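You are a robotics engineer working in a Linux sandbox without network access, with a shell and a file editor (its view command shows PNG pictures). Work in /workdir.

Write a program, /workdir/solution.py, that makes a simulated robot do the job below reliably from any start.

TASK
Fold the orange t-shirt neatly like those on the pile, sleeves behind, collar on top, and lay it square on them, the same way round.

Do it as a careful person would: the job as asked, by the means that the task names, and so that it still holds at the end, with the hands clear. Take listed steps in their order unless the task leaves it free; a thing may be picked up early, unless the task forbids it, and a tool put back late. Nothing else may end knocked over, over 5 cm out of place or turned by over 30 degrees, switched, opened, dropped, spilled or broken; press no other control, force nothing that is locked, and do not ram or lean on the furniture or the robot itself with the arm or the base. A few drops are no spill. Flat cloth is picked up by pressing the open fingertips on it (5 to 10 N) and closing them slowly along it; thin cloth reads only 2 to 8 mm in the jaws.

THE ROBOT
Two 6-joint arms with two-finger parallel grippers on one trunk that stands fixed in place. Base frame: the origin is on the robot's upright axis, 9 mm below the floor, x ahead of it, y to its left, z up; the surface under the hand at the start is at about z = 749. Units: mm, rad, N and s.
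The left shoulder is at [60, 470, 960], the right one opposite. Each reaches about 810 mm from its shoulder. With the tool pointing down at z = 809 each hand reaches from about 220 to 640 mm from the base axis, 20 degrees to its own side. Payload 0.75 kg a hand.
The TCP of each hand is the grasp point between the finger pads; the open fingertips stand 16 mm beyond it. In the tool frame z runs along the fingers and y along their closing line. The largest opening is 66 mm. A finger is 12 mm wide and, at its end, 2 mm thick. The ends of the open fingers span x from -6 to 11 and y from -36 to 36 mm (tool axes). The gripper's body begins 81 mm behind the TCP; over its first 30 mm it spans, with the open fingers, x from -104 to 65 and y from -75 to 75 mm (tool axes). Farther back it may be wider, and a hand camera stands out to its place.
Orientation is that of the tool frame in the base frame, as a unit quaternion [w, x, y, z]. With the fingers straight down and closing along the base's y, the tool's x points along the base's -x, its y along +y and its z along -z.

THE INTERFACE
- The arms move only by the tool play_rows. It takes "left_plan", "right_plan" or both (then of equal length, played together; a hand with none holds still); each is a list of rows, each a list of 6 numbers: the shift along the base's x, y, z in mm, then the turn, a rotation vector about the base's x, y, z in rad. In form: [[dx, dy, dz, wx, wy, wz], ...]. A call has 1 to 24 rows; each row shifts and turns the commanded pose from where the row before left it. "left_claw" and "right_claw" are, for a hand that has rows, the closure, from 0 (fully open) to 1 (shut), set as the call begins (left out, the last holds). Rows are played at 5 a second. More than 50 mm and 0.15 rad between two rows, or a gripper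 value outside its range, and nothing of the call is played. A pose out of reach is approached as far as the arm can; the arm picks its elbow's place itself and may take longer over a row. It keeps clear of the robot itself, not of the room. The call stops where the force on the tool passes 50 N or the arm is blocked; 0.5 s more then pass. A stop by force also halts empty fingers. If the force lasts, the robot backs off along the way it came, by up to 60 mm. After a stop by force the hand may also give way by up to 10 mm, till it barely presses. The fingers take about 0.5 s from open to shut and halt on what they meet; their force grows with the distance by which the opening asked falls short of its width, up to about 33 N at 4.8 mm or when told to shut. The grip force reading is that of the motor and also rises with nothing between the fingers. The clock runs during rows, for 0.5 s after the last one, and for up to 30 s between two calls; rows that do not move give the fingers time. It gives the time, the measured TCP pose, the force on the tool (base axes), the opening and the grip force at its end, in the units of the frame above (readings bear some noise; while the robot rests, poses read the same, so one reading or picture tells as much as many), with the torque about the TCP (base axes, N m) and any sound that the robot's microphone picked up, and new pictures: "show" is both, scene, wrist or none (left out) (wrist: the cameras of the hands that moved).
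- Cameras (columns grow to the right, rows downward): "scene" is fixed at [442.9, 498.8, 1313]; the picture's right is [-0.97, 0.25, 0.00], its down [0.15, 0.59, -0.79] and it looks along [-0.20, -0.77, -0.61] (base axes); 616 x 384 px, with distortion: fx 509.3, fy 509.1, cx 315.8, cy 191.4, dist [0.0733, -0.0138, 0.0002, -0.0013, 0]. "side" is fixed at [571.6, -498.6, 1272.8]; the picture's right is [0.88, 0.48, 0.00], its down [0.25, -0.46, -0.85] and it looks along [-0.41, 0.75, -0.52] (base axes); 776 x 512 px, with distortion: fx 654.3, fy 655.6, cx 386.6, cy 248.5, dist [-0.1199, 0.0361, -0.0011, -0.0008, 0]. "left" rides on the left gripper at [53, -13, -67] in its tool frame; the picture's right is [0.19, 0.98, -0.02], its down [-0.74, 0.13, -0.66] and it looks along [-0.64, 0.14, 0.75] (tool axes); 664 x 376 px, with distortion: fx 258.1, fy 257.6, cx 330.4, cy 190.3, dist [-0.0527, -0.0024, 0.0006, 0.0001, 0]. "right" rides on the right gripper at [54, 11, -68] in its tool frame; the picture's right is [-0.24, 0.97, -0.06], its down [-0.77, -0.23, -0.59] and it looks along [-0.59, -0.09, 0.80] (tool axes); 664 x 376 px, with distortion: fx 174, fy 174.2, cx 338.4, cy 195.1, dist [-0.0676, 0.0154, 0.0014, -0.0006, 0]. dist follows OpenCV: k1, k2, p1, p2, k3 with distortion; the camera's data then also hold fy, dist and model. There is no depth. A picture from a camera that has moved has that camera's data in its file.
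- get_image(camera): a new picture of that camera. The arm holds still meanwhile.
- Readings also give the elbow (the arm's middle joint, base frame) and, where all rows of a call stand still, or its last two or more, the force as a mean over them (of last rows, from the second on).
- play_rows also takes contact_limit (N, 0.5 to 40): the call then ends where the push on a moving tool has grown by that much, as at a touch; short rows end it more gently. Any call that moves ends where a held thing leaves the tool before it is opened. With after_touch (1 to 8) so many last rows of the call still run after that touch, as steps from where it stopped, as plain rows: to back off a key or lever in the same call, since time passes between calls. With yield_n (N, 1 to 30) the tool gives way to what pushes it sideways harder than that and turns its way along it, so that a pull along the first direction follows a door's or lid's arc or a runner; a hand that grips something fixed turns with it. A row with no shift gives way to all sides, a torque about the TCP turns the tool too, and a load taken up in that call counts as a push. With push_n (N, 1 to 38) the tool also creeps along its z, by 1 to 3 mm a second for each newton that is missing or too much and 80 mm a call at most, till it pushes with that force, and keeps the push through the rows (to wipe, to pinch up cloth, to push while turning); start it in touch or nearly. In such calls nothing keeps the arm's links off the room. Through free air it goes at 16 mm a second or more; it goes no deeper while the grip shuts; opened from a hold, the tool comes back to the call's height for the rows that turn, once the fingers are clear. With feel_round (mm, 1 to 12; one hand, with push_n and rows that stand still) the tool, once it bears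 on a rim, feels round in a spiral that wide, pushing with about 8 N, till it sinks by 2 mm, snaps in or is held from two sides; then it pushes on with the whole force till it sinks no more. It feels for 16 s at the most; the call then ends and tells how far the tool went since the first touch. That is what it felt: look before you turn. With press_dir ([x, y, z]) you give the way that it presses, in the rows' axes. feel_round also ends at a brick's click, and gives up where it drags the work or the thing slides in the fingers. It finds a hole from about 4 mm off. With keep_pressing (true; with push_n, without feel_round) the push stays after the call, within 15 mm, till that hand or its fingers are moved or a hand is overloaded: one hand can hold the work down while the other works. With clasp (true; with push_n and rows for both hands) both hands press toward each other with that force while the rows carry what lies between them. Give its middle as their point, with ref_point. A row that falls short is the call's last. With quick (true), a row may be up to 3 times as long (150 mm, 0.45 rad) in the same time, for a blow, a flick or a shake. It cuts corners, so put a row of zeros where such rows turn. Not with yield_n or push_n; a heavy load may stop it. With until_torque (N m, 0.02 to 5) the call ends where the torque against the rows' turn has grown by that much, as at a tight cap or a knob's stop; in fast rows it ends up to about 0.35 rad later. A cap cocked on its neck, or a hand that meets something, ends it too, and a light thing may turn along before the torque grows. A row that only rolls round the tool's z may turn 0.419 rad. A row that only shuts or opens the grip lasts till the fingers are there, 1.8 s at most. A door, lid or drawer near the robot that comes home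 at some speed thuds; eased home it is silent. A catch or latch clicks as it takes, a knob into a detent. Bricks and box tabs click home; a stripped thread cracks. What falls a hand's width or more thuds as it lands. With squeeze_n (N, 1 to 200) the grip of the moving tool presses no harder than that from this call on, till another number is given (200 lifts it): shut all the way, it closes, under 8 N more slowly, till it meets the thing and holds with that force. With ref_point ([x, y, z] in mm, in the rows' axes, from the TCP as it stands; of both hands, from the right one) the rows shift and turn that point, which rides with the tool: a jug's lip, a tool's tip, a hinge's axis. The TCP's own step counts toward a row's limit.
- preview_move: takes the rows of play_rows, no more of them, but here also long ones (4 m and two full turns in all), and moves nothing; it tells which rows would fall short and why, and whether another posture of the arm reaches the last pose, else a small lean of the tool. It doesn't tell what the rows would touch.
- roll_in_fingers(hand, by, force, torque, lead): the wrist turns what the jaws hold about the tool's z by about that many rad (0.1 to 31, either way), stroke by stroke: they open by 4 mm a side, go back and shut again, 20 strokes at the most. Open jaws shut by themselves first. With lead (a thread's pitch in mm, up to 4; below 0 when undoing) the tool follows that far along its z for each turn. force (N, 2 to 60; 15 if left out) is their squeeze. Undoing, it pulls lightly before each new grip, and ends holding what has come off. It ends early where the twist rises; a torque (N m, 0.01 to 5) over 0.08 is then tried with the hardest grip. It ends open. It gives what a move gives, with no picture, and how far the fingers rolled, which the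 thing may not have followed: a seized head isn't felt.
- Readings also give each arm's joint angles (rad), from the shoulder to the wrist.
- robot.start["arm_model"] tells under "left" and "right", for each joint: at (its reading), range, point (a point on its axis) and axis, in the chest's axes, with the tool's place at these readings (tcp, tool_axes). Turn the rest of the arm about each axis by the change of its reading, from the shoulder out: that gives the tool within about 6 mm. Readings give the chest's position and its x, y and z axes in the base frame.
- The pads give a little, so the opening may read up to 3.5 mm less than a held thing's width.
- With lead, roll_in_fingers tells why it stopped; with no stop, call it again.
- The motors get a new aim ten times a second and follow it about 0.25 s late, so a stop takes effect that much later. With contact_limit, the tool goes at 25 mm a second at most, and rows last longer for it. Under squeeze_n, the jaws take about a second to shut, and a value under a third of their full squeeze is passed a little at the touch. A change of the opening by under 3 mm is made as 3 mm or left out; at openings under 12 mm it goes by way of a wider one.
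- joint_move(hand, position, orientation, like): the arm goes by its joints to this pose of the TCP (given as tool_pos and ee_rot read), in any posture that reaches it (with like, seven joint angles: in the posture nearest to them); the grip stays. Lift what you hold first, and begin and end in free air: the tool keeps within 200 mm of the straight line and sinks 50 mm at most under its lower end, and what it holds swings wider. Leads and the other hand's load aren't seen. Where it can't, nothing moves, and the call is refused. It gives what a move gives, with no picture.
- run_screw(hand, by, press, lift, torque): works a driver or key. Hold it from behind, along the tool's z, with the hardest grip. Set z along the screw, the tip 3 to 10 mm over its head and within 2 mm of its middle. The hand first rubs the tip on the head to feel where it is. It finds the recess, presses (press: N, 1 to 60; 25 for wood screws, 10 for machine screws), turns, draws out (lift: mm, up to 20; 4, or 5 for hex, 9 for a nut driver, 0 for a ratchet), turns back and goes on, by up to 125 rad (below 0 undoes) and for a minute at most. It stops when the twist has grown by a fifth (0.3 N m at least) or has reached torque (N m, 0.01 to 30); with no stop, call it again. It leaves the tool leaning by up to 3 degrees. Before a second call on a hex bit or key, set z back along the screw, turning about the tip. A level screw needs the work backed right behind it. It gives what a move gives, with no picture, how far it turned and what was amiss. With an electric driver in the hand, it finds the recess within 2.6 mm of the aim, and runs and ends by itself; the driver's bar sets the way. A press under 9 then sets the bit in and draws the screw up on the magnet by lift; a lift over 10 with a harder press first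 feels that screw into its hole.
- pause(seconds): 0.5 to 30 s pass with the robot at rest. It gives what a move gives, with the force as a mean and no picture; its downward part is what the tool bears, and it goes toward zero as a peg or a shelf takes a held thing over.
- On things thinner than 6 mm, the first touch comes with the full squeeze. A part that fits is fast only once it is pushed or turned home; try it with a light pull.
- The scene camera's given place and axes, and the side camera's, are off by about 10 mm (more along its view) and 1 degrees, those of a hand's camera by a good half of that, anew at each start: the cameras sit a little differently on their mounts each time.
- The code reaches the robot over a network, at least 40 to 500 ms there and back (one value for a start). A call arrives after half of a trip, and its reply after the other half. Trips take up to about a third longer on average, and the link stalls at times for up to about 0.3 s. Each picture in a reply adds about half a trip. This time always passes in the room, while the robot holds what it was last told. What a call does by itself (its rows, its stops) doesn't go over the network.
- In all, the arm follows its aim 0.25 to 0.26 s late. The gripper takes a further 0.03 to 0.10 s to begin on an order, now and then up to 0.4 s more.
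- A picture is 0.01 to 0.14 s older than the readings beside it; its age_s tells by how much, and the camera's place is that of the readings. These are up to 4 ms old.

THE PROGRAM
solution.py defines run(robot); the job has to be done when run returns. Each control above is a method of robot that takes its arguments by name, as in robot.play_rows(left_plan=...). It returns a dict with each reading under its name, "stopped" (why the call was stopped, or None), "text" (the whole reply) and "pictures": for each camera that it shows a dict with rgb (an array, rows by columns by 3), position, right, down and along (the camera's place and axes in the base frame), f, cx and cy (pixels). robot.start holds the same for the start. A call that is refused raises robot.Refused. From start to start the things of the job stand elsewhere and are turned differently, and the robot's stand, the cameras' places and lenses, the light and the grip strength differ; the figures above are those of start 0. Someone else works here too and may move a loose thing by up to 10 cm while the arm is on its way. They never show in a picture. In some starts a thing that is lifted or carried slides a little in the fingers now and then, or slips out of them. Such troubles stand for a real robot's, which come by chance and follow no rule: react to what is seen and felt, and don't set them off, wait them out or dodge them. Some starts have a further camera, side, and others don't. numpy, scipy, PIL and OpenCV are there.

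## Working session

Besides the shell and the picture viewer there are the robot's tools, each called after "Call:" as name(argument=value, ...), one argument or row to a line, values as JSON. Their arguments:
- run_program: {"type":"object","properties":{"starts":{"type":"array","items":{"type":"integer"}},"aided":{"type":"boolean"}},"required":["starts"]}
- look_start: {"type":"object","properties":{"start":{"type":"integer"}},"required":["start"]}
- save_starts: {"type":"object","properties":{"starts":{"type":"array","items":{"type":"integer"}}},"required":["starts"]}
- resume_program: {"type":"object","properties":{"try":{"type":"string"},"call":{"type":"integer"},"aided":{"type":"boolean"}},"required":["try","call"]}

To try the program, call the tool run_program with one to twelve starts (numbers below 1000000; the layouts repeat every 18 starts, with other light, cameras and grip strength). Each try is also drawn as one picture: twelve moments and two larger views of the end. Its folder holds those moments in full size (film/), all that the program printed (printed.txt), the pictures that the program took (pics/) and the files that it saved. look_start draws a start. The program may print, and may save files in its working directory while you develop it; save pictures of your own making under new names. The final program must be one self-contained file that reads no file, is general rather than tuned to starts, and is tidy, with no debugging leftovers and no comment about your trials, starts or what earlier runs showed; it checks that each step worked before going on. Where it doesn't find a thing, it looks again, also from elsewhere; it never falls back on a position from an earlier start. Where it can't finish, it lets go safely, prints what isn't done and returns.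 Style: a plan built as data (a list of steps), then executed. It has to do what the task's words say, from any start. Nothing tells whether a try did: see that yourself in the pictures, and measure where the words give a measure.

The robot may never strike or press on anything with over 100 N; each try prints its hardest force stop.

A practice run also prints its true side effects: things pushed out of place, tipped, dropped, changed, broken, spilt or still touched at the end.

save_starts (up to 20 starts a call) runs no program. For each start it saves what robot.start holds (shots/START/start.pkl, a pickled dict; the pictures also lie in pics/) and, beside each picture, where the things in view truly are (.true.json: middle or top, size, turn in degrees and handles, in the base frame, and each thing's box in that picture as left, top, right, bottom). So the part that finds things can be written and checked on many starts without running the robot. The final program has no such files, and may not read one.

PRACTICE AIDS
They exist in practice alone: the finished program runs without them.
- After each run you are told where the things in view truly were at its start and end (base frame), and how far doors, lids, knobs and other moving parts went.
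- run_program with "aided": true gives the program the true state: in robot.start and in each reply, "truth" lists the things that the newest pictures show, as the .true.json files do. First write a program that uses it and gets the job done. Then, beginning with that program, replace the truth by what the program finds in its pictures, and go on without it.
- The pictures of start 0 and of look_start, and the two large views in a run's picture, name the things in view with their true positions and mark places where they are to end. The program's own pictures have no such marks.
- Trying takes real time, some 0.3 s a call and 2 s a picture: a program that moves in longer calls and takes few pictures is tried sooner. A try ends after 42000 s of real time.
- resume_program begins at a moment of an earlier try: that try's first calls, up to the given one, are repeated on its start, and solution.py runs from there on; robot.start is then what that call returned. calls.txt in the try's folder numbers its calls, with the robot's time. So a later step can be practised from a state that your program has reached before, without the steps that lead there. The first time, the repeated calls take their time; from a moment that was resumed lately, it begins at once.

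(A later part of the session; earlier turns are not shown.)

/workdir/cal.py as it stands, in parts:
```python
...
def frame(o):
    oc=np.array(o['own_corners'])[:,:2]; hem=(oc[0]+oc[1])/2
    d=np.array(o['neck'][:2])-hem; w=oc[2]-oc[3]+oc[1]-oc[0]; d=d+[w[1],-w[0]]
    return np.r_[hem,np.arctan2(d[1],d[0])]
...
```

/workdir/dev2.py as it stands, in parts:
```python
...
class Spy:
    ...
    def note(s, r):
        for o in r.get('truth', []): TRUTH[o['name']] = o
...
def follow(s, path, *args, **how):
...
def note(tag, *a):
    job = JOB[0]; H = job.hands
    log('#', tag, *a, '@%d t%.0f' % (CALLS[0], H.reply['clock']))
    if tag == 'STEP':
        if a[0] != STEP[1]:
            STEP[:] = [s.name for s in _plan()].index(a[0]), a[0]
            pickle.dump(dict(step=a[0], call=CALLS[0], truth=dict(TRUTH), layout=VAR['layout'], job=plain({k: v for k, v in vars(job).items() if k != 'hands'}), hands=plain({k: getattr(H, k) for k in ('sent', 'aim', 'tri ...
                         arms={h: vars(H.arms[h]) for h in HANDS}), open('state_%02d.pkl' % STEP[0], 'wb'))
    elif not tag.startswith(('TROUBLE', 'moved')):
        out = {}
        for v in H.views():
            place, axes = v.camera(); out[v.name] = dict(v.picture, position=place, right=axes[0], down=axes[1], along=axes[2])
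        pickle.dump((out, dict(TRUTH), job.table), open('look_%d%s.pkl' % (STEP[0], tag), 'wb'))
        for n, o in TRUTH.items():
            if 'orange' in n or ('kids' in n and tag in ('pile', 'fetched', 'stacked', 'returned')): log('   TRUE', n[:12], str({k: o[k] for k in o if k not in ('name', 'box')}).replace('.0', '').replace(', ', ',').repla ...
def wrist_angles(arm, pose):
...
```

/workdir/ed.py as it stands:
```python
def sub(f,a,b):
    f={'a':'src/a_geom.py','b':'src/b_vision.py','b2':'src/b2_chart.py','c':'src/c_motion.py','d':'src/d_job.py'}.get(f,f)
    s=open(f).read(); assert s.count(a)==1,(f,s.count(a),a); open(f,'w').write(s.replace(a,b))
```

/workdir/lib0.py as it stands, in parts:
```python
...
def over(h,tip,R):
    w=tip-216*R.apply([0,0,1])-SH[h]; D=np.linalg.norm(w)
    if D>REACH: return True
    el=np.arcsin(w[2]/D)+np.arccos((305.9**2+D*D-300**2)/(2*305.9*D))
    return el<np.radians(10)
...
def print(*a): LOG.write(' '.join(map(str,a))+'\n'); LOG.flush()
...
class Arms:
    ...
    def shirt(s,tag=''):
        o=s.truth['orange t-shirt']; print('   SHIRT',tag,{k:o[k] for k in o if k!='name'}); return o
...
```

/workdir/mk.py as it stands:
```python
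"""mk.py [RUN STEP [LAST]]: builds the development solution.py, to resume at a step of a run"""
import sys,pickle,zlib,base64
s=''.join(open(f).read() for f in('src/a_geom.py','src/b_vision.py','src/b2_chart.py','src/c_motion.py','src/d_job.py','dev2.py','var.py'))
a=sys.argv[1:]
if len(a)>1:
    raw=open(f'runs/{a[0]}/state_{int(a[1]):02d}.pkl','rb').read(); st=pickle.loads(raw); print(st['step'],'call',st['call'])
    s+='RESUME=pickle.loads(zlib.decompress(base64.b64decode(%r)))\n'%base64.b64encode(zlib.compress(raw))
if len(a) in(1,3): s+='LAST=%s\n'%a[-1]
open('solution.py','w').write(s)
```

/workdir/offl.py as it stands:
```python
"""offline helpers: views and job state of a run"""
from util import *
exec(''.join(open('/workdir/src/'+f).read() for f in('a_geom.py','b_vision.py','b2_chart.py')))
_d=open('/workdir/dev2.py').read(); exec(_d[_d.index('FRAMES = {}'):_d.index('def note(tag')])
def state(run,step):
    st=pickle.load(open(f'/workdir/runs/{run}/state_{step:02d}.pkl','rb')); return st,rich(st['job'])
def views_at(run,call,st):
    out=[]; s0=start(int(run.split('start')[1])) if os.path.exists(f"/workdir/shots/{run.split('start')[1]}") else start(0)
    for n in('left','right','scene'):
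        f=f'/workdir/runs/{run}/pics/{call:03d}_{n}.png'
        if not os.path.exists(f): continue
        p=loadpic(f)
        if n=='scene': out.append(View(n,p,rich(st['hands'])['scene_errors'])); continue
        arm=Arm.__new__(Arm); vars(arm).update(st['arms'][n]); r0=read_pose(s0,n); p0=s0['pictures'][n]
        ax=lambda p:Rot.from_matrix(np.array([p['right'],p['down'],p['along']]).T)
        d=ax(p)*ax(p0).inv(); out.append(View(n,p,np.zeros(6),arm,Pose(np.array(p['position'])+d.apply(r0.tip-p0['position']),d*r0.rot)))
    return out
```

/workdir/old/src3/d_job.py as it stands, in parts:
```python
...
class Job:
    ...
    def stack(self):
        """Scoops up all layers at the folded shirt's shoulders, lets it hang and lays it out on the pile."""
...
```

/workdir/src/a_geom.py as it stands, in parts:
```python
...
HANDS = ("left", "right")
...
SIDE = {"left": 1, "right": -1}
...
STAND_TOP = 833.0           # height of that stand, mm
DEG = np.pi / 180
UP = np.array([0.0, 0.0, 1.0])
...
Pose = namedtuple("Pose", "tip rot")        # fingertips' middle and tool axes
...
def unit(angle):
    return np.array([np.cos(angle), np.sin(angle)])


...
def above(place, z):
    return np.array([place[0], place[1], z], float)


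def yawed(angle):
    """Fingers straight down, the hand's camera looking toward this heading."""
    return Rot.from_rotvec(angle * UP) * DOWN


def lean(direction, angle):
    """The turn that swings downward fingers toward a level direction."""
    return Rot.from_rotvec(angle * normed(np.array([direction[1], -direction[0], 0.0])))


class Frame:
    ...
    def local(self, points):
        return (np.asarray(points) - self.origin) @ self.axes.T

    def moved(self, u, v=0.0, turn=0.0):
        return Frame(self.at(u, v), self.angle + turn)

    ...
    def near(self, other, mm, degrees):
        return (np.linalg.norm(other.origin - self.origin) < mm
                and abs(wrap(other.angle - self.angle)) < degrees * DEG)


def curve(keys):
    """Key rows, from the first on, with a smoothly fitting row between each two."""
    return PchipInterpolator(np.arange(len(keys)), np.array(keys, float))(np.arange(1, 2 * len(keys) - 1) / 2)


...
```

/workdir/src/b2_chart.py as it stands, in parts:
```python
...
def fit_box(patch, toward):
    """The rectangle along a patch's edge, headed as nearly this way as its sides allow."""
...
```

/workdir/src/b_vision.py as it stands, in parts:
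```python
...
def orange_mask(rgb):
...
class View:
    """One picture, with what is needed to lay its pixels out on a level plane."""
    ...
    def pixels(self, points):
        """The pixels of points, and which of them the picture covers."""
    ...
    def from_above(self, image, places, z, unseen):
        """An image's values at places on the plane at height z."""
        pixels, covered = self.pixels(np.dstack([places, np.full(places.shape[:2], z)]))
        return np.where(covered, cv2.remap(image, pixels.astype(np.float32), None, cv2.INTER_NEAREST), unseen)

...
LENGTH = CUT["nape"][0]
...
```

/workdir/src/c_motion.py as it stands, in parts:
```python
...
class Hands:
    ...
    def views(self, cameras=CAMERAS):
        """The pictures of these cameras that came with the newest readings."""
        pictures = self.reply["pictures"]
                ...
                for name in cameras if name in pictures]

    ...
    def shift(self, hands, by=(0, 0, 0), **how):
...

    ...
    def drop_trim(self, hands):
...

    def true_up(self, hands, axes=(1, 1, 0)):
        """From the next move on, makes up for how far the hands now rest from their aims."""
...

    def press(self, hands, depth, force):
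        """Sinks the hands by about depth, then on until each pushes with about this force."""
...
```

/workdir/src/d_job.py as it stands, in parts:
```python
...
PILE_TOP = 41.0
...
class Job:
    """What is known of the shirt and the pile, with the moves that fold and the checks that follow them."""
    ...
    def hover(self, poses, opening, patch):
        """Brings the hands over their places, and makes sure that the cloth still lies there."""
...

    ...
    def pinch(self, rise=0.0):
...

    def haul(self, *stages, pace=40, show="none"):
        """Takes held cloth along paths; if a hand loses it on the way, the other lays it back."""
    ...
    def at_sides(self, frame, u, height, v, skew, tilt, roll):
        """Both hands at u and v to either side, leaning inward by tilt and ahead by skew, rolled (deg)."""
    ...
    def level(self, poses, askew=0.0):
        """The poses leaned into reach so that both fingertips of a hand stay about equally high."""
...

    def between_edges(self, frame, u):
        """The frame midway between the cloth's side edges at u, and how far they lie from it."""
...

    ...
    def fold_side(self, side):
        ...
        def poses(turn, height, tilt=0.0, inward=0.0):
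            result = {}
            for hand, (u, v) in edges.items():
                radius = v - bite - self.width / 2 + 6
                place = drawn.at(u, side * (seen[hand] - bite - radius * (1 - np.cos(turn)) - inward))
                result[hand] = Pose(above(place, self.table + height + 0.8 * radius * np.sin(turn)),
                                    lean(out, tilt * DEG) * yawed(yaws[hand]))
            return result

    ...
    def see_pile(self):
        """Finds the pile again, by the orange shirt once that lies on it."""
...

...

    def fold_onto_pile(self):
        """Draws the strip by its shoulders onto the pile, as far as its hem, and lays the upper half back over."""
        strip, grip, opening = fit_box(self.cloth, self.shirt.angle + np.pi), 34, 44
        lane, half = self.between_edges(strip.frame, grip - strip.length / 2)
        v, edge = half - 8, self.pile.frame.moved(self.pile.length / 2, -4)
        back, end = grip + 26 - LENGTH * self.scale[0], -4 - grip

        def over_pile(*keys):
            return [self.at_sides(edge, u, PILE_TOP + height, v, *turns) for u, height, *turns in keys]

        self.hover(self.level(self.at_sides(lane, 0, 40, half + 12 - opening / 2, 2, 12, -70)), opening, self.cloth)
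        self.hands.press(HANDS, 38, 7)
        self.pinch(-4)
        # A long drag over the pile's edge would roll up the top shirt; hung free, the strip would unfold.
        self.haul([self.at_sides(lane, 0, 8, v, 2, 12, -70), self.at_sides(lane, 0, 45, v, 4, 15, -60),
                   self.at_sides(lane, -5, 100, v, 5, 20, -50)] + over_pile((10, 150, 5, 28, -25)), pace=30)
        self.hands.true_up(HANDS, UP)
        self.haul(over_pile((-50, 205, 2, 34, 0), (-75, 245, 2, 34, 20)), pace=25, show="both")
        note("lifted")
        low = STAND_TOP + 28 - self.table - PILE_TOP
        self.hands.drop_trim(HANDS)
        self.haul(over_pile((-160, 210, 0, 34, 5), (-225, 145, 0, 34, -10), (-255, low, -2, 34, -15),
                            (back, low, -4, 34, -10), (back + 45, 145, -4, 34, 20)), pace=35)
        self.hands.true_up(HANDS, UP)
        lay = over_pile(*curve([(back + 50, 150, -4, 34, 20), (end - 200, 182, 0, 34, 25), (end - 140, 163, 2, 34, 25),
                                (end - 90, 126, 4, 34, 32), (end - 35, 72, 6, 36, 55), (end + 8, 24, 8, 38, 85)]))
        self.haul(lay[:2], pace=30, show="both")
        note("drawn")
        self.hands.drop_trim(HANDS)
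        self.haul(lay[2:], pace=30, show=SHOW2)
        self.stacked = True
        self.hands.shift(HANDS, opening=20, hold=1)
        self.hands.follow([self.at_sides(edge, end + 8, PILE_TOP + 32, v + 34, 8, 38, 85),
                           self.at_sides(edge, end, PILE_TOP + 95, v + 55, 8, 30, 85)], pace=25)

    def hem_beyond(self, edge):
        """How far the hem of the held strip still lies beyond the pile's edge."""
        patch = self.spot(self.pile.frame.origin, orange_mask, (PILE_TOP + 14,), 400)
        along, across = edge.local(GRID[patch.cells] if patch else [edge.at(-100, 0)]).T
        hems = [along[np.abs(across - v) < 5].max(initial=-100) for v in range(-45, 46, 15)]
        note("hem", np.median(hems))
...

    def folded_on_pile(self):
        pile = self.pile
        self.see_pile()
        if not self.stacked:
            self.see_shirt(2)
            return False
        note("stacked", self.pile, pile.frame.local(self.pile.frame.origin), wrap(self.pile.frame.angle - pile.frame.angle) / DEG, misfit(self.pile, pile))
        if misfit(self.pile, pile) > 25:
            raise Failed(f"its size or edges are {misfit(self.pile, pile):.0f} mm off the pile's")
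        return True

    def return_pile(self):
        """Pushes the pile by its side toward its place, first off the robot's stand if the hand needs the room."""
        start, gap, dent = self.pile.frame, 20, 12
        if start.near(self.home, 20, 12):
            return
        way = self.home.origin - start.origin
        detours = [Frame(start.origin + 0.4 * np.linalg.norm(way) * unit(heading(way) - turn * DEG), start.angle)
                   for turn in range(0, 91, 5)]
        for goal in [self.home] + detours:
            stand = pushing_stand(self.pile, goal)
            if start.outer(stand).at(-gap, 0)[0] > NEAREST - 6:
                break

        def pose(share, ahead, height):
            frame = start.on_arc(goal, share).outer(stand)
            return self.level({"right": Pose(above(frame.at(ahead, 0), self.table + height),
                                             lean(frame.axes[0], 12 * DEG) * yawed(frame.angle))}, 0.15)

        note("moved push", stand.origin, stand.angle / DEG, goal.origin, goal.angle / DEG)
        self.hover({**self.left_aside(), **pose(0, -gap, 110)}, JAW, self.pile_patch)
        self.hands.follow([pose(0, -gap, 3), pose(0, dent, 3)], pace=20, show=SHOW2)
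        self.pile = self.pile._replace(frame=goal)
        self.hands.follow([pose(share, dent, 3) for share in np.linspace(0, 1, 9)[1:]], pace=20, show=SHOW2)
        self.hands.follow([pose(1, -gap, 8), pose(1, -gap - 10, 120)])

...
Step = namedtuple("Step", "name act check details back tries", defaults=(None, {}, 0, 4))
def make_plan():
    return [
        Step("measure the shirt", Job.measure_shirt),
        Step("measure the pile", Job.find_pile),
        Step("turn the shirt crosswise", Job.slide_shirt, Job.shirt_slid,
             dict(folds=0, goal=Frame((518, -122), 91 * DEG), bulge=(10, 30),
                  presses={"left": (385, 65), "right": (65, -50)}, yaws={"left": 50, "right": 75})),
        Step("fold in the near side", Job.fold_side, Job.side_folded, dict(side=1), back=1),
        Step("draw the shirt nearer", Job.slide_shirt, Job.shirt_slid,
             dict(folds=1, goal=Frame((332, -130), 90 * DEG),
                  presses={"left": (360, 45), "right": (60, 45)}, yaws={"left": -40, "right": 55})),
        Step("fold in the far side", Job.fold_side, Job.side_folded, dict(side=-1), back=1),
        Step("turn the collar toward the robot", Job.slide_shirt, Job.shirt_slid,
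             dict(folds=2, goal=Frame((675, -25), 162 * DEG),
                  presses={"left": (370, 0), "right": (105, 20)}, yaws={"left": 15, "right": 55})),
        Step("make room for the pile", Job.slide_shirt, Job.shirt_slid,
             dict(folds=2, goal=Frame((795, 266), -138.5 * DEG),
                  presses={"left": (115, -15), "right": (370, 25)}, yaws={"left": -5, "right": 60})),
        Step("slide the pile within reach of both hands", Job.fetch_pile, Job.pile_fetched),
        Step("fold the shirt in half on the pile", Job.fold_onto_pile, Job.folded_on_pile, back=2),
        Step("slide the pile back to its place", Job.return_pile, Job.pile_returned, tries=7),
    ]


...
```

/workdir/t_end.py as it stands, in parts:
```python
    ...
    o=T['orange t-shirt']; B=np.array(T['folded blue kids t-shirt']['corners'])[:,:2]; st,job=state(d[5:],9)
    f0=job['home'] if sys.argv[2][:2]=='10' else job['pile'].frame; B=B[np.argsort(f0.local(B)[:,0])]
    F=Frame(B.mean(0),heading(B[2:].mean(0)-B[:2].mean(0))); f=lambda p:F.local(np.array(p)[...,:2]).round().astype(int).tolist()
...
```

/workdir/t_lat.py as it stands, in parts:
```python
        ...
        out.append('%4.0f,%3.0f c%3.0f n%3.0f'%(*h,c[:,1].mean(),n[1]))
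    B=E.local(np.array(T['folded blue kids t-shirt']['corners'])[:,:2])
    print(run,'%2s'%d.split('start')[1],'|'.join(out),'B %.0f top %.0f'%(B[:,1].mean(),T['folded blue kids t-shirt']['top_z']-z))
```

View /workdir/v/m.png

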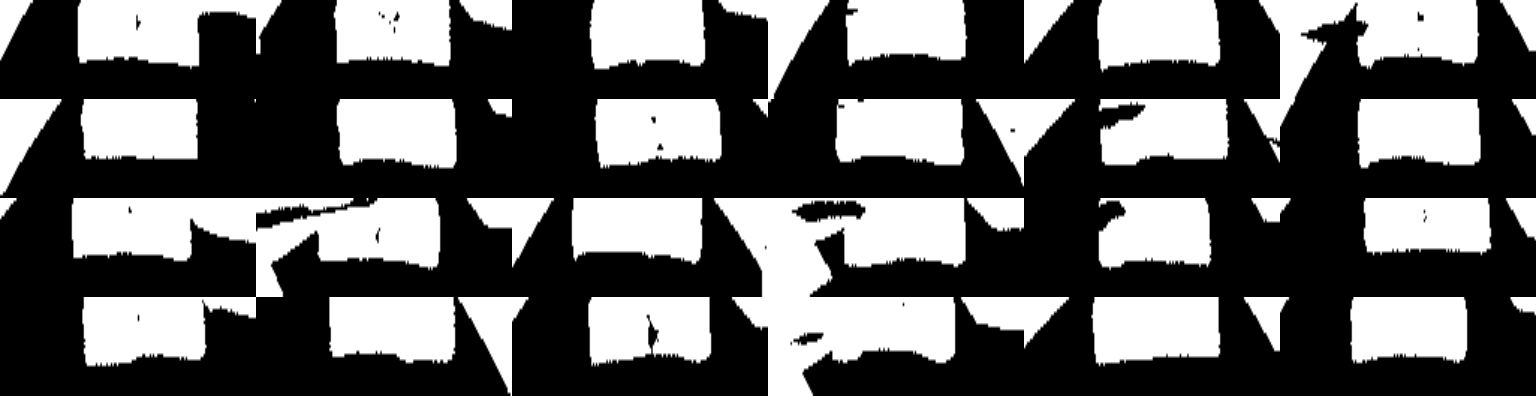

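```bash
cd /workdir && python - <<'E'
from ed import sub
sub('b2','''def collar_marks(''','''def hem_offset(views, frame, z):
    """How far left of a frame's origin a lifted strip's trailing end lies; 0 if its edges don't show."""
    u, v = np.meshgrid(np.arange(-12, 13, 4), np.arange(-150, 151, 2), indexing="ij")
    bare = np.any([view.from_above(ndimage.binary_fill_holes(orange_mask(view.rgb)).astype(np.uint8),
                                   frame.origin + np.stack([u, v], -1) @ frame.axes, z, 1) == 0
                   for view in views], axis=0)
    left, right = (np.percentile(np.where(bare & (side * v > 35), side * v, 999).min(1), 30) for side in (1, -1))
    return (left - right) / 2 if 120 < left + right < 200 else 0


def collar_marks(''')
E
cat > t_lat2.py <<'E'
from offl import *
import sys,re
errs=[]
for run in sys.argv[1:]:
  for d in sorted(glob.glob(f'runs/{run}_*'),key=lambda d:int(d.split('start')[1].split('_')[0])):
    st,job=state(d[5:],9); P=job['pile']; E=P.frame.moved(P.length/2)
    pics,T,z=pickle.load(open(f'{d}/look_9lifted.pkl','rb'))
    o=T['orange t-shirt']; C=E.local(np.array(o['corners'])[:,:2]); C=C[np.argsort(C[:,0])][2:]
    m=10+hem_offset([View('',pics[n],np.zeros(6)) for n in('left','right')],E.moved(88,10),z+6); errs.append(m-C[:,1].mean())
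    print('%s:%.0f/%.0f'%(d.split('start')[1],C[:,1].mean(),m),end=' ')
print(np.mean(errs),np.std(errs))
E
python t_lat2.py 042 043
```

```text
0:14/14 3:8/12 6:12/10 19:15/14 23:11/9 25:12/12 26:15/17 27:24/19 28:28/24 31:3/4 34:19/16 35:11/14 20:6/4 21:-10/-6 22:-5/-4 24:13/12 27:8/3 29:30/26 30:26/22 31:10/12 32:12/13 33:-5/10 34:10/6 35:-3/2 0.17978247828977034 4.3567035392714475
```

```bash
cd /workdir && cat > t_cov.py <<'E'
from offl import *
def at(frame,table,side,u,height,v,skew,tilt,roll):
    inward = frame.angle - side * (90 - skew) * DEG
    return Pose(above(frame.at(u, side * v), table + 41+height), lean(unit(inward), tilt * DEG) * yawed(inward + side * roll * DEG))
keys=[(-75,245,2,34,20),(-75,245,2,34,30),(-75,245,2,34,10),(-75,245,2,31,20),(-75,245,-4,34,20),(-75,245,8,34,20)]
res={k:[] for k in keys}
for d in sorted(glob.glob('runs/04[23]_*')):
    st,job=state(d[5:],9); P=job['pile']; E=P.frame.moved(P.length/2)
    pics,T,z=pickle.load(open(f'{d}/look_9lifted.pkl','rb'))
    for n,s in SIDE.items():
        p0=at(E,z,s,-75,245,78,2,34,20)
        for k in keys:
            p=at(E,z,s,k[0],k[1],78,*k[2:]); R=p.rot*p0.rot.inv(); V=View('',pics[n],np.zeros(6)); V.place=p.tip+R.apply(V.place-p0.tip); V.axes=R.apply(V.axes)
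            v=np.arange(0,250,2.); ok=V.pixels(np.array([above(E.at(92,s*x),z+6) for x in v]))[1]; res[k].append(v[ok].max(initial=0))
for k in keys: r=np.array(res[k]).reshape(-1,2); print(k,np.sort(r[:,0])[:5],np.sort(r[:,1])[:5])
E
python t_cov.py
```

```text
(-75, 245, 2, 34, 20) [ 42. 102. 118. 128. 134.] [ 66.  94. 102. 104. 122.]
(-75, 245, 2, 34, 30) [118. 160. 172. 182. 182.] [116. 152. 162. 170. 176.]
(-75, 245, 2, 34, 10) [ 0. 54. 72. 84. 84.] [12. 18. 40. 56. 76.]
(-75, 245, 2, 31, 20) [ 58. 118. 132. 142. 148.] [ 82. 108. 116. 118. 136.]
(-75, 245, -4, 34, 20) [ 28.  84. 100. 110. 114.] [ 50.  76.  84.  86. 104.]
(-75, 245, 8, 34, 20) [ 56. 124. 140. 150. 158.] [ 84. 122. 124. 126. 144.]
```

```bash
cd /workdir && cat > t_pat.py <<'E'
from offl import *
import sys
cols=[]
for r in sys.argv[2:]:
    col=[]
    for tag in sys.argv[1].split(','):
        f=f'runs/{r}/look_{tag}.pkl'
        if not os.path.exists(f): f=f'runs/{r}/look_9stacked.pkl'
        pics,T,z=pickle.load(open(f,'rb')); b=np.array(T['folded blue kids t-shirt']['centre']); V=View('',pics['scene'],np.zeros(6))
        (cx,cy),_=V.pixels(b+[0,0,15]); k=np.linalg.norm(V.place-b)/V.picture['f']*1.15
        im=cv2.warpAffine(V.rgb,np.array([[k,0,180-k*cx],[0,k,120-k*cy]]),(360,240),flags=cv2.INTER_CUBIC)[...,::-1].copy()
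        cv2.putText(im,r[9:]+':'+tag,(3,14),0,0.45,(255,0,0),1); col.append(im)
    cols.append(np.vstack(col))
cv2.imwrite('v/m.png',np.hstack(cols))
E
python t_pat.py 10returned,11pat2 043_start22 043_start29 043_start31 043_start24 043_start32
```

```text
(no output)
```

View /workdir/v/m.png

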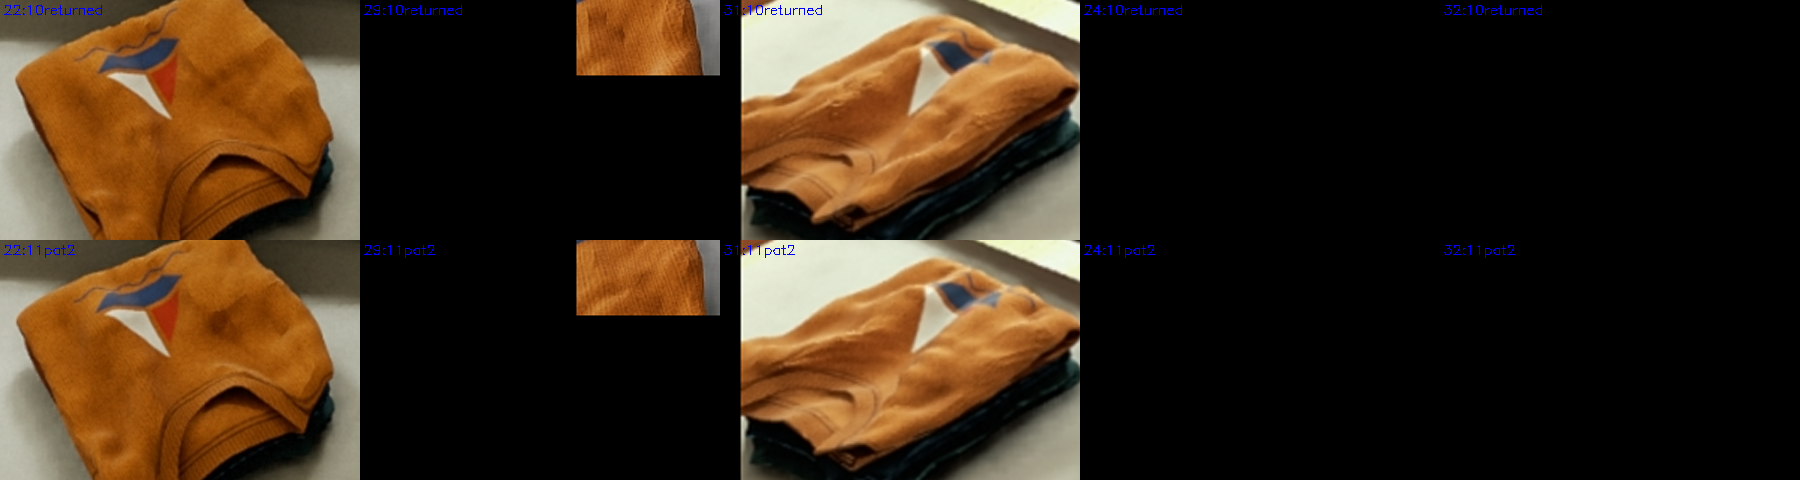

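```bash
cd /workdir && python - <<'E'
from ed import sub
s=open('src/d_job.py').read()
a=s.index('    def fold_onto_pile(self):'); b=s.index('    def folded_on_pile(self):')
s=s[:a]+'''    def fold_onto_pile(self):
        """Draws the strip by its shoulders onto the pile, as far as its hem, and lays the upper half back over.

        The hem trails all the way: hung free, the strip would unfold; dragged flat, it would roll up the top shirt."""
        strip, grip, opening = fit_box(self.cloth, self.shirt.angle + np.pi), 34, 44
        lane, half = self.between_edges(strip.frame, grip - strip.length / 2)
        v, edge = max(half - 8, 73), self.pile.frame.moved(self.pile.length / 2, -4)
        back, end, low = grip + 26 - LENGTH * self.scale[0], -4 - grip, STAND_TOP + 28 - self.table - PILE_TOP

        def over_pile(*keys):
            return [self.at_sides(edge.moved(u, aside), 0, PILE_TOP + height, v, *turns)
                    for u, aside, height, *turns in keys]

        self.hover(self.level(self.at_sides(lane, 0, 40, half + 12 - opening / 2, 2, 12, -70)), opening, self.cloth)
        self.hands.press(HANDS, 38, 7)
        self.pinch(-4)
        self.haul([self.at_sides(lane, 0, 8, v, 2, 12, -70), self.at_sides(lane, 0, 45, v, 4, 15, -60),
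                   self.at_sides(lane, -5, 100, v, 5, 20, -50)] + over_pile((10, 0, 150, 5, 28, -25)), pace=30)
        self.hands.true_up(HANDS, UP)
        self.haul(over_pile((-50, -4, 205, 2, 34, 5), (-75, -6, 245, 2, 34, 30)), pace=25, show="both")
        drift = hem_offset(self.hands.views(HANDS), edge.moved(88, 3), self.table + 6)
        steer = np.clip(-6 - 1.2 * drift, -40, 30)
        note("lifted", drift, steer)
        self.haul(over_pile((-115, steer, 285, 0, 34, 20), (-142, steer, 300, 0, 34, 15)), pace=20, show=SHOW2)
        note("steep")
        self.hands.drop_trim(HANDS)
        self.haul(over_pile((-220, 0.8 * steer, 235, 0, 34, 5), (-278, 0.5 * steer, 160, -2, 34, -5),
                            (-305, 0.3 * steer, low, -4, 34, -10), (back, 0.2 * steer, low, -4, 34, -10),
                            (back + 45, 0, 145, -4, 34, 20)), pace=35)
        self.hands.true_up(HANDS, UP)
        lay = over_pile(*curve([(back + 50, 0, 150, -4, 34, 20), (end - 200, 0, 182, 0, 34, 25),
                                (end - 140, 0, 163, 2, 34, 25), (end - 90, 0, 126, 4, 34, 32),
                                (end - 35, 0, 72, 6, 36, 55), (end + 8, 0, 24, 8, 38, 85)]))
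        self.haul(lay[:2], pace=30, show=SHOW2)
        note("drawn")
        self.hands.drop_trim(HANDS)
        self.haul(lay[2:], pace=30)
        self.stacked = True
        self.hands.shift(HANDS, opening=20, hold=1)
        self.hands.follow([self.at_sides(edge, end + 8, PILE_TOP + 32, v + 34, 8, 38, 85),
                           self.at_sides(edge, end, PILE_TOP + 95, v + 55, 8, 30, 85)], pace=25)

'''+s[b:]
open('src/d_job.py','w').write(s)
sub('d','''    def return_pile(self):''','''    def pat_flat(self):
        """Pats down the sides of the folded shirt, where the sleeves lie under it."""
        def poses(u, height):
            return self.at_sides(self.pile.frame, u, PILE_TOP + height, 48, 0, 46, 0)

        self.hover(poses(48, 75), 44, self.pile_patch)
        self.hands.follow([poses(u, height) for u in (48, -28) for height in (65, VAR["pat"], VAR["pat"], 75)], pace=20)

    def still_square(self):
        packet = self.pile
        self.see_pile()
        note("patted", self.pile)
        return self.pile.frame.near(packet.frame, 20, 8)

    def return_pile(self):''')
sub('d','''        Step("slide the pile back''','''        Step("pat the shirt flat", Job.pat_flat, Job.still_square),
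        Step("slide the pile back''')
sub('d','radius = v - bite - self.width / 2 + 6','radius = v - bite - self.width / 2 + np.interp(u, (0, LENGTH), (10.5, 6))')
E
cat > var.py <<'E'
def variant(k):
    return dict(pat=[0,7][k%2])
E
sed -i "s/sys.argv\[2\]\[:2\]=='10'/'returned' in sys.argv[2]/" t_end.py; sed -i "s/'stacked', 'returned')/'stacked', 'patted', 'returned')/" dev2.py
python mk.py && python mock2.py 16 2>&1 | tail -12
```

```text
# STEP fold in the far side @29 t51
# STEP turn the collar toward the robot @40 t68
# STEP make room for the pile @47 t82
# STEP slide the pile within reach of both hands @54 t95
# STEP fold the shirt in half on the pile @61 t110
   RISK right [548. -59. 738.] [  11.   52. -166.] True 18.1
   RISK right [548. -59. 775.] [  13.   55. -154.] True 18.2
# STEP pat the shirt flat @75 t142
   RISK left [380. -38. 771.] [ 107.    9. -116.] True 0.0
   RISK left [380. -38. 771.] [ 107.    9. -116.] True 0.0
# STEP slide the pile back to its place @78 t154
The orange shirt lies folded on the pile.
```

```bash
cd /workdir && grep -n "48, 0, 46, 0\|52, 12, 45, 0" src/d_job.py; for k in "52, 12, 45, 0" "52, -14, 45, 0"; do cp src/d_job.py /tmp/d.py; sed -i "s/48, 0, 46, 0/$k/" src/d_job.py; python mk.py; echo $k; python mock2.py 16 2>&1 | sed -n '/STEP pat/,$p'; cp /tmp/d.py src/d_job.py; done
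```

```text
352:            return self.at_sides(self.pile.frame, u, PILE_TOP + height, 48, 0, 46, 0)
52, 12, 45, 0
# STEP pat the shirt flat @75 t142
# STEP slide the pile back to its place @78 t153
The orange shirt lies folded on the pile.
52, -14, 45, 0
# STEP pat the shirt flat @75 t142
   RISK left [377. -35. 846.] [-31.   8.  35.] True 0.0
   RISK left [377. -35. 836.] [-37.   7.  41.] True 0.0
   RISK left [377. -35. 771.] [-121.    5.  126.] True 0.0
   RISK left [377. -35. 771.] [-121.    5.  126.] True 0.0
   RISK left [377. -35. 846.] [-31.   8.  35.] True 0.0
   RISK left [321. -86. 836.] [ 17.   8. -19.] True 0.0
   RISK left [321. -86. 771.] [ 93.   2. -96.] True 0.0
   RISK left [321. -86. 771.] [ 93.   2. -96.] True 0.0
   RISK left [321. -86. 846.] [ 14.   9. -17.] True 0.0
# STEP slide the pile back to its place @78 t154
The orange shirt lies folded on the pile.
```

```bash
cd /workdir && sed -i "s/48, 0, 46, 0/52, 14, 45, 0/" src/d_job.py && python mk.py && python mock2.py 3 2>&1 | tail -4
```

```text
   RISK right [548. -59. 775.] [  13.   55. -154.] True 18.2
# STEP pat the shirt flat @74 t139
# STEP slide the pile back to its place @77 t150
The orange shirt lies folded on the pile.
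```

Call:
run_program(
  starts=[34,21,22,24,29,30,33,27,28,16,19,26],
  aided=true,
)

```text
start 34: the program ran to its end; ended at 171 s after 78 calls; force stops 0; side effects: none; picture: runs/044_start34/film.png
truly, at the start (base frame, mm): orange t-shirt middle [455.0, -81.0, 740.0], its own corners (two of the hem, then the upper outer ends) [[205.0, -218.0, 740.0], [245.0, 112.0, 740.0], [599.0, 155.0, 740.0], [538.0, -346.0, 741.0]], the middle of its top edge [656.0, -106.0, 739.0], 100% lying open; folded blue kids t-shirt middle [384.0, -523.0, 768.0]; folded teal kids t-shirt middle [379.0, -516.0, 748.0]
truly, at the end (base frame, mm): orange t-shirt middle [520.0, 132.0, 741.0], its own corners (two of the hem, then the upper outer ends) [[674.0, -94.0, 739.0], [416.0, -101.0, 740.0], [274.0, 223.0, 741.0], [753.0, 240.0, 739.0]], the middle of its top edge [499.0, 323.0, 739.0], 92% lying open
Could not fold in the near side: the fingers closed on nothing.
Not done: fold in the near side; draw the shirt nearer; fold in the far side; turn the collar toward the robot; make room for the pile; slide the pile within reach of both hands; fold the shirt in half on the pile; pat the shirt flat; slide the pile back to its place.

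start 21: the program ran to its end; ended at 196 s after 81 calls; force stops 0; side effects: none; picture: runs/044_start21/film.png
truly, at the start (base frame, mm): orange t-shirt middle [443.0, 148.0, 750.0], its own corners (two of the hem, then the upper outer ends) [[209.0, -16.0, 749.0], [213.0, 317.0, 750.0], [560.0, 399.0, 750.0], [555.0, -106.0, 750.0]], the middle of its top edge [645.0, 146.0, 749.0], 100% lying open; folded blue kids t-shirt middle [487.0, -297.0, 778.0]; folded teal kids t-shirt middle [479.0, -294.0, 757.0]
truly, at the end (base frame, mm): orange t-shirt middle [468.0, -295.0, 798.0], its own corners (two of the hem, then the upper outer ends) [[556.0, -262.0, 799.0], [546.0, -264.0, 796.0], [505.0, -342.0, 796.0], [378.0, -242.0, 794.0]], the middle of its top edge [574.0, -250.0, 792.0], 27% lying open; folded blue kids t-shirt middle [487.0, -287.0, 775.0]; folded teal kids t-shirt middle [482.0, -285.0, 756.0]
truly, parts that move: socket switch turns from -7 (shut) to 7 (open) degrees: -7 at the start, -7 to -7 on the way, -7 at the end; second socket switch turns from -7 (shut) to 7 (open) degrees: 7 at the start, 7 to 7 on the way, 7 at the end
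The orange shirt lies folded on the pile.

start 22: the program ran to its end; ended at 220 s after 88 calls; force stops 0; side effects: none; picture: runs/044_start22/film.png
truly, at the start (base frame, mm): orange t-shirt middle [419.0, 124.0, 732.0], its own corners (two of the hem, then the upper outer ends) [[185.0, -38.0, 732.0], [190.0, 295.0, 732.0], [538.0, 375.0, 733.0], [530.0, -130.0, 733.0]], the middle of its top edge [622.0, 121.0, 732.0], 100% lying open; folded blue kids t-shirt middle [522.0, -335.0, 760.0]; folded teal kids t-shirt middle [515.0, -329.0, 740.0]
truly, at the end (base frame, mm): orange t-shirt middle [500.0, -318.0, 778.0], its own corners (two of the hem, then the upper outer ends) [[585.0, -312.0, 779.0], [586.0, -334.0, 777.0], [511.0, -377.0, 772.0], [451.0, -278.0, 778.0]], the middle of its top edge [617.0, -297.0, 773.0], 29% lying open; folded blue kids t-shirt middle [521.0, -315.0, 757.0]; folded teal kids t-shirt middle [518.0, -310.0, 739.0]; socket switch middle [884.0, -356.0, 1017.0], turned to -7.0 degrees (shut -7.0, open 7.0); second socket switch middle [882.0, -385.0, 1017.0], turned to 7.0 degrees (shut -7.0, open 7.0)
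truly, parts that move: socket switch turns from -7 (shut) to 7 (open) degrees: -7 at the start, -7 to -7 on the way, -7 at the end; second socket switch turns from -7 (shut) to 7 (open) degrees: 7 at the start, 7 to 7 on the way, 7 at the end
The orange shirt lies folded on the pile.

start 24: the program ran to its end; ended at 214 s after 85 calls; force stops 0; side effects: none; picture: runs/044_start24/film.png
truly, at the start (base frame, mm): orange t-shirt middle [437.0, 25.0, 751.0], its own corners (two of the hem, then the upper outer ends) [[194.0, -126.0, 750.0], [216.0, 206.0, 751.0], [567.0, 269.0, 751.0], [534.0, -234.0, 751.0]], the middle of its top edge [639.0, 12.0, 750.0], 100% lying open
truly, at the end (base frame, mm): orange t-shirt middle [403.0, -438.0, 796.0], its own corners (two of the hem, then the upper outer ends) [[448.0, -346.0, 797.0], [472.0, -366.0, 795.0], [414.0, -418.0, 785.0], [330.0, -417.0, 796.0]], the middle of its top edge [457.0, -343.0, 800.0], 27% lying open; folded blue kids t-shirt middle [419.0, -419.0, 773.0]; folded teal kids t-shirt middle [410.0, -426.0, 757.0]
The orange shirt lies folded on the pile.

start 29: the program ran to its end; ended at 333 s after 135 calls; force stops 0; side effects: none; picture: runs/044_start29/film.png
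truly, at the start (base frame, mm): orange t-shirt middle [486.0, 125.0, 735.0], its own corners (two of the hem, then the upper outer ends) [[279.0, -72.0, 734.0], [234.0, 258.0, 734.0], [565.0, 391.0, 735.0], [634.0, -109.0, 735.0]], the middle of its top edge [687.0, 153.0, 734.0], 100% lying open; folded blue kids t-shirt middle [461.0, -283.0, 762.0]; folded teal kids t-shirt middle [454.0, -278.0, 742.0]
truly, at the end (base frame, mm): orange t-shirt middle [432.0, -265.0, 783.0], its own corners (two of the hem, then the upper outer ends) [[511.0, -233.0, 781.0], [521.0, -257.0, 783.0], [438.0, -353.0, 772.0], [408.0, -201.0, 778.0]], the middle of its top edge [552.0, -256.0, 775.0], 27% lying open; folded blue kids t-shirt middle [449.0, -266.0, 761.0]; folded teal kids t-shirt middle [445.0, -265.0, 741.0]
The orange shirt lies folded on the pile.

start 30: the program ran to its end; ended at 207 s after 90 calls; force stops 0; side effects: none; picture: runs/044_start30/film.png
truly, at the start (base frame, mm): orange t-shirt middle [491.0, -32.0, 738.0], its own corners (two of the hem, then the upper outer ends) [[326.0, -266.0, 737.0], [217.0, 49.0, 738.0], [517.0, 244.0, 739.0], [681.0, -233.0, 739.0]], the middle of its top edge [682.0, 34.0, 737.0], 100% lying open; folded blue kids t-shirt middle [355.0, -532.0, 766.0]; folded teal kids t-shirt middle [352.0, -524.0, 745.0]
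truly, at the end (base frame, mm): orange t-shirt middle [350.0, -528.0, 789.0], its own corners (two of the hem, then the upper outer ends) [[434.0, -558.0, 789.0], [431.0, -582.0, 792.0], [366.0, -552.0, 782.0], [376.0, -470.0, 783.0]], the middle of its top edge [455.0, -572.0, 784.0], 27% lying open; folded blue kids t-shirt middle [374.0, -536.0, 764.0]; folded teal kids t-shirt middle [369.0, -531.0, 745.0]
The orange shirt lies folded on the pile.

start 33: the program ran to its end; ended at 220 s after 93 calls; force stops 0; side effects: none; picture: runs/044_start33/film.png
truly, at the start (base frame, mm): orange t-shirt middle [513.0, 162.0, 743.0], its own corners (two of the hem, then the upper outer ends) [[299.0, -28.0, 742.0], [265.0, 303.0, 743.0], [600.0, 425.0, 743.0], [653.0, -77.0, 743.0]], the middle of its top edge [714.0, 183.0, 742.0], 100% lying open
truly, at the end (base frame, mm): orange t-shirt middle [593.0, -301.0, 791.0], its own corners (two of the hem, then the upper outer ends) [[656.0, -223.0, 793.0], [674.0, -248.0, 790.0], [592.0, -275.0, 790.0], [532.0, -259.0, 787.0]], the middle of its top edge [676.0, -225.0, 791.0], 27% lying open; folded blue kids t-shirt middle [605.0, -289.0, 768.0]; folded teal kids t-shirt middle [602.0, -288.0, 749.0]
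The orange shirt lies folded on the pile.

start 27: the program ran to its end; ended at 249 s after 84 calls; force stops 0; side effects: none; picture: runs/044_start27/film.png
truly, at the start (base frame, mm): orange t-shirt middle [458.0, 109.0, 745.0], its own corners (two of the hem, then the upper outer ends) [[212.0, -35.0, 745.0], [243.0, 297.0, 745.0], [596.0, 349.0, 746.0], [548.0, -153.0, 746.0]], the middle of its top edge [660.0, 90.0, 745.0], 100% lying open
truly, at the end (base frame, mm): orange t-shirt middle [521.0, -309.0, 793.0], its own corners (two of the hem, then the upper outer ends) [[615.0, -322.0, 798.0], [610.0, -330.0, 793.0], [518.0, -384.0, 793.0], [505.0, -248.0, 796.0]], the middle of its top edge [634.0, -330.0, 798.0], 28% lying open; folded blue kids t-shirt middle [546.0, -313.0, 770.0]; folded teal kids t-shirt middle [544.0, -308.0, 752.0]
truly, parts that move: socket switch turns from -7 (shut) to 7 (open) degrees: -7 at the start, -7 to -7 on the way, -7 at the end; second socket switch turns from -7 (shut) to 7 (open) degrees: 7 at the start, 7 to 7 on the way, 7 at the end
The orange shirt lies folded on the pile.

start 28: the program ran to its end; ended at 192 s after 91 calls; force stops 0; side effects: none; picture: runs/044_start28/film.png
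truly, at the start (base frame, mm): orange t-shirt middle [453.0, 52.0, 739.0], its own corners (two of the hem, then the upper outer ends) [[218.0, -110.0, 738.0], [224.0, 223.0, 739.0], [571.0, 302.0, 740.0], [563.0, -202.0, 739.0]], the middle of its top edge [655.0, 49.0, 738.0], 100% lying open; folded blue kids t-shirt middle [492.0, -397.0, 767.0]; folded teal kids t-shirt middle [485.0, -393.0, 746.0]
truly, at the end (base frame, mm): orange t-shirt middle [473.0, -387.0, 787.0], its own corners (two of the hem, then the upper outer ends) [[546.0, -348.0, 785.0], [566.0, -375.0, 787.0], [502.0, -486.0, 789.0], [444.0, -328.0, 783.0]], the middle of its top edge [589.0, -367.0, 779.0], 29% lying open; folded blue kids t-shirt middle [491.0, -382.0, 765.0]; folded teal kids t-shirt middle [487.0, -380.0, 746.0]
Could not fold the shirt in half on the pile: its size or edges are 41 mm off the pile's.
Not done: fold the shirt in half on the pile; pat the shirt flat.

start 16: the program ran to its end; ended at 200 s after 82 calls; force stops 0; side effects: none; picture: runs/044_start16/film.png
truly, at the start (base frame, mm): orange t-shirt middle [455.0, -81.0, 740.0], its own corners (two of the hem, then the upper outer ends) [[205.0, -218.0, 740.0], [245.0, 112.0, 740.0], [599.0, 155.0, 740.0], [538.0, -346.0, 741.0]], the middle of its top edge [656.0, -106.0, 739.0], 100% lying open; folded blue kids t-shirt middle [384.0, -523.0, 768.0]; folded teal kids t-shirt middle [379.0, -516.0, 748.0]; socket switch middle [815.0, -542.0, 1025.0], turned to -7.0 degrees (shut -7.0, open 7.0)
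truly, at the end (base frame, mm): orange t-shirt middle [381.0, -518.0, 790.0], its own corners (two of the hem, then the upper outer ends) [[463.0, -529.0, 790.0], [475.0, -549.0, 791.0], [369.0, -588.0, 786.0], [390.0, -428.0, 782.0]], the middle of its top edge [493.0, -542.0, 784.0], 27% lying open; folded blue kids t-shirt middle [405.0, -521.0, 766.0]; folded teal kids t-shirt middle [399.0, -517.0, 747.0]
truly, parts that move: socket switch turns from -7 (shut) to 7 (open) degrees: -7 at the start, -7 to -7 on the way, -7 at the end
The orange shirt lies folded on the pile.

start 19: the program ran to its end; ended at 197 s after 84 calls; force stops 0; side effects: none; picture: runs/044_start19/film.png
truly, at the start (base frame, mm): orange t-shirt middle [454.0, 50.0, 741.0], its own corners (two of the hem, then the upper outer ends) [[183.0, -40.0, 740.0], [282.0, 278.0, 741.0], [639.0, 256.0, 741.0], [488.0, -225.0, 741.0]], the middle of its top edge [647.0, -11.0, 740.0], 100% lying open; folded blue kids t-shirt middle [322.0, -393.0, 769.0]; folded teal kids t-shirt middle [314.0, -390.0, 748.0]
truly, at the end (base frame, mm): orange t-shirt middle [319.0, -392.0, 792.0], its own corners (two of the hem, then the upper outer ends) [[402.0, -356.0, 796.0], [408.0, -366.0, 796.0], [354.0, -424.0, 785.0], [279.0, -336.0, 790.0]], the middle of its top edge [415.0, -334.0, 788.0], 27% lying open; folded blue kids t-shirt middle [341.0, -385.0, 767.0]; folded teal kids t-shirt middle [334.0, -384.0, 748.0]
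truly, parts that move: socket switch turns from -7 (shut) to 7 (open) degrees: -7 at the start, -7 to -7 on the way, -7 at the end; second socket switch turns from -7 (shut) to 7 (open) degrees: 7 at the start, 7 to 7 on the way, 7 at the end
The orange shirt lies folded on the pile.

start 26: the program ran to its end; ended at 245 s after 117 calls; force stops 0; side effects: none; picture: runs/044_start26/film.png
truly, at the start (base frame, mm): orange t-shirt middle [502.0, 137.0, 736.0], its own corners (two of the hem, then the upper outer ends) [[286.0, -49.0, 736.0], [256.0, 282.0, 736.0], [594.0, 398.0, 737.0], [638.0, -104.0, 737.0]], the middle of its top edge [704.0, 155.0, 736.0], 100% lying open; folded blue kids t-shirt middle [517.0, -346.0, 764.0]; folded teal kids t-shirt middle [511.0, -340.0, 744.0]
truly, at the end (base frame, mm): orange t-shirt middle [492.0, -329.0, 781.0], its own corners (two of the hem, then the upper outer ends) [[577.0, -297.0, 788.0], [572.0, -293.0, 780.0], [497.0, -439.0, 776.0], [488.0, -258.0, 770.0]], the middle of its top edge [604.0, -352.0, 787.0], 27% lying open; folded blue kids t-shirt middle [515.0, -348.0, 762.0]; folded teal kids t-shirt middle [512.0, -344.0, 743.0]
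The orange shirt lies folded on the pile.
```

```bash
cd /workdir && python t_lat.py 044; python t_end.py 044 9stacked; for t in 10patted 11returned; do python t_end.py 044 $t | awk '{printf "%s:%s ", $1,$NF}'; echo; done; ./rs 044 'lifted|stacked|TROUBLE' 260; python stk.py 044 9drawn:s,9stacked:s,10patted:s,9stacked:r,10patted:r 28,26,24,29,30,27,22,19
```

```text
044 16  460, 22 c 24 n  4| 114, -1 c  4 n-20|  46, 12 c 13 n-23| -27, -8 c -4 n-13| -27, -8 c -1 n -7 B -2 top 39
044 19  456, 17 c 14 n 14| 111, 10 c  8 n -0|  44, 13 c 13 n-11| -30, -8 c-12 n  1| -30, -8 c -1 n 12 B -5 top 41
044 21  457, -6 c -8 n 11| 107,  5 c  5 n -7|  36,  6 c  4 n-17| -33, -6 c -7 n  5| -34, -6 c  1 n -3 B -5 top 41
044 22  456,-28 c-24 n  4| 104,-10 c -5 n -8|  29,  0 c 12 n -7| -41,-18 c-12 n -0| -41,-18 c -4 n  4 B -5 top 41
044 24  451, 24 c 23 n 14| 115, 12 c 13 n -9|  45, 13 c 12 n-23| -25, -2 c -6 n -1| -23, -2 c  3 n  8 B -2 top 43
044 26  464,-20 c-20 n-25| 103, 55 c 58 n-27|  34, 40 c 40 n-64| -28, 37 c 37 n-24| -28, 39 c 25 n-19 B -10 top 38
044 27  464,-13 c-15 n 11| 112, 16 c 15 n  2|  43, 18 c 22 n-12| -29,  6 c  5 n 11| -28,  7 c 13 n  6 B 3 top 43
044 28  464,-12 c-14 n-10| 112, -1 c -1 n-24|  35,  7 c  7 n-21| -29,  1 c  1 n-13| -28,  2 c  7 n-15 B -4 top 38
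044 29  459, 11 c 12 n 13| 104, 25 c 29 n-10|  28,  9 c 11 n-42| -31, 11 c 15 n-13| -30, 11 c 19 n -8 B -1 top 37
044 30  460,  9 c 12 n  4| 120,  6 c 10 n-17|  47,  5 c  9 n-32| -23,-10 c -8 n-11| -24,-12 c  5 n -8 B -5 top 37
044 33  457, 32 c 29 n 21| 107,  7 c  5 n -9|  36, 13 c 14 n-22| -25, -0 c -3 n -2| -24, -0 c  4 n -3 B -3 top 39
16 hem [[71,4 87,-17]] neck [105,-5] O [[-106,94 -105,-89 93,-86 95,91]] B [[-101,69 100,-93]] teal [7,4] top 78
19 hem [[80,3 81,-10]] neck [103,16] O [[-107,-78 -101,86 87,-88 96,91]] B [[-102,70 99,-93]] teal [6,6] top 79
21 hem [[85,0 75,1]] neck [107,4] O [[-105,-85 -93,91 96,90 100,-90]] B [[-100,69 102,93]] teal [8,5] top 85
22 hem [[76,0 74,-25]] neck [110,10] O [[-103,-95 -97,96 98,93 104,-82]] B [[-98,-69 101,93]] teal [9,7] top 81
24 hem [[87,13 85,-15]] neck [100,8] O [[-105,-82 -102,97 86,93 90,-88]] B [[-100,69 100,-92]] teal [3,5] top 81
26 hem [[81,44 76,50]] neck [102,-12] O [[-101,-56 -83,130 91,117 107,-63]] B [[-100,-69 99,92]] teal [10,5] top 75
27 hem [[81,9 77,-2]] neck [102,3] O [[-99,-79 -96,97 81,-99 99,78]] B [[-99,-69 99,93]] teal [8,5] top 85
28 hem [[75,25 87,-14]] neck [111,-12] O [[-97,-91 -97,114 97,94 102,-91]] B [[-98,-69 100,93]] teal [9,4] top 76
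29 hem [[81,26 85,-2]] neck [115,-8] O [[-96,-73 -84,114 118,80 124,-59]] B [[-99,-70 102,92]] teal [9,3] top 79
30 hem [[77,5 83,-21]] neck [102,-3] O [[-110,-77 -100,97 94,-85 97,80]] B [[-101,69 100,92]] teal [7,6] top 76
33 hem [[94,20 92,-10]] neck [109,2] O [[-97,-85 -89,96 96,-85 101,90]] B [[-98,69 99,94]] teal [11,4] top 78
16:78 19:79 21:73 22:73 24:71 26:68 27:76 29:74 30:76 33:73 
16:78 19:79 21:74 22:77 24:72 26:68 27:75 28:75 29:75 30:75 33:72 
16 lifted 0.0 -6.0 @64|stacked (345,-103 35° 214x188) [-4.6 1.1] 0.2 17 @71|T the cloth was moved @72
19 lifted 7.0 -14 @66|stacked (346,-88 35° 209x181) [-2.6 1.4] 0.2 11 @73|T the cloth was moved @74
21 lifted 7.0 -14 @66|stacked (362,-113 38° 209x188) [-1.3 -4.2] -1.0 17 @73
22 lifted -2.0 -3.6 @66|stacked (343,-105 40° 217x198) [-5. 0.7] 1.6 24 @73|T short row 17: the arm would meet the robot's body; short by 14 mm and 0.0 rad @75|T short row 1: the arm would meet the robot's body; short by 13 mm and 0.0 rad @76|T check @83
24 lifted 11 -19 @65|stacked (349,-82 34° 204x187) [-2.7 5.6] -0.0 13 @72|T check @80
26 lifted 48 -40 @72|stacked (311,-87 26° 200x189) [-1. 14] -7.6 21 @79|T short row 18: the arm would meet the robot's body; short by 10 mm and 0.0 rad @81|T short row 1: the arm would meet the robot's body; short by 14 mm and 0.017 rad @82|T the cloth was mov
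27 lifted 11 -19 @64|stacked (354,-101 35° 203x192) [-4.7 -4.7] -3.2 21 @71|T check @79
28 lifted -3.0 -2.4 @70|stacked (322,-90 35° 213x212) [-2.7 5.6] 0.5 41 @77|T check @86
29 T the fingers closed on nothing @35|T check @40|T the fingers closed on nothing @52|T check @57|lifted 24 -34 @103|stacked (327,-95 25° 210x193) [3.6 7.9] -5.8 17 @110|T short row 17: the arm would meet the robot's body; short by 10 mm and 0.0 rad @112|T sh
30 lifted 10 -18 @71|stacked (351,-97 36° 209x186) [-5.5 3. ] -0.8 18 @78|T the cloth was moved @79
33 lifted 7.8 -15 @73|stacked (354,-108 31° 210x192) [-0.3 -5.4] -1.7 21 @80|T check @88
34 T the fingers closed on nothing @19|T check @24|T the fingers closed on nothing @35|T check @40|T the fingers closed on nothing @52|T check @57|T the fingers closed on nothing @69
```

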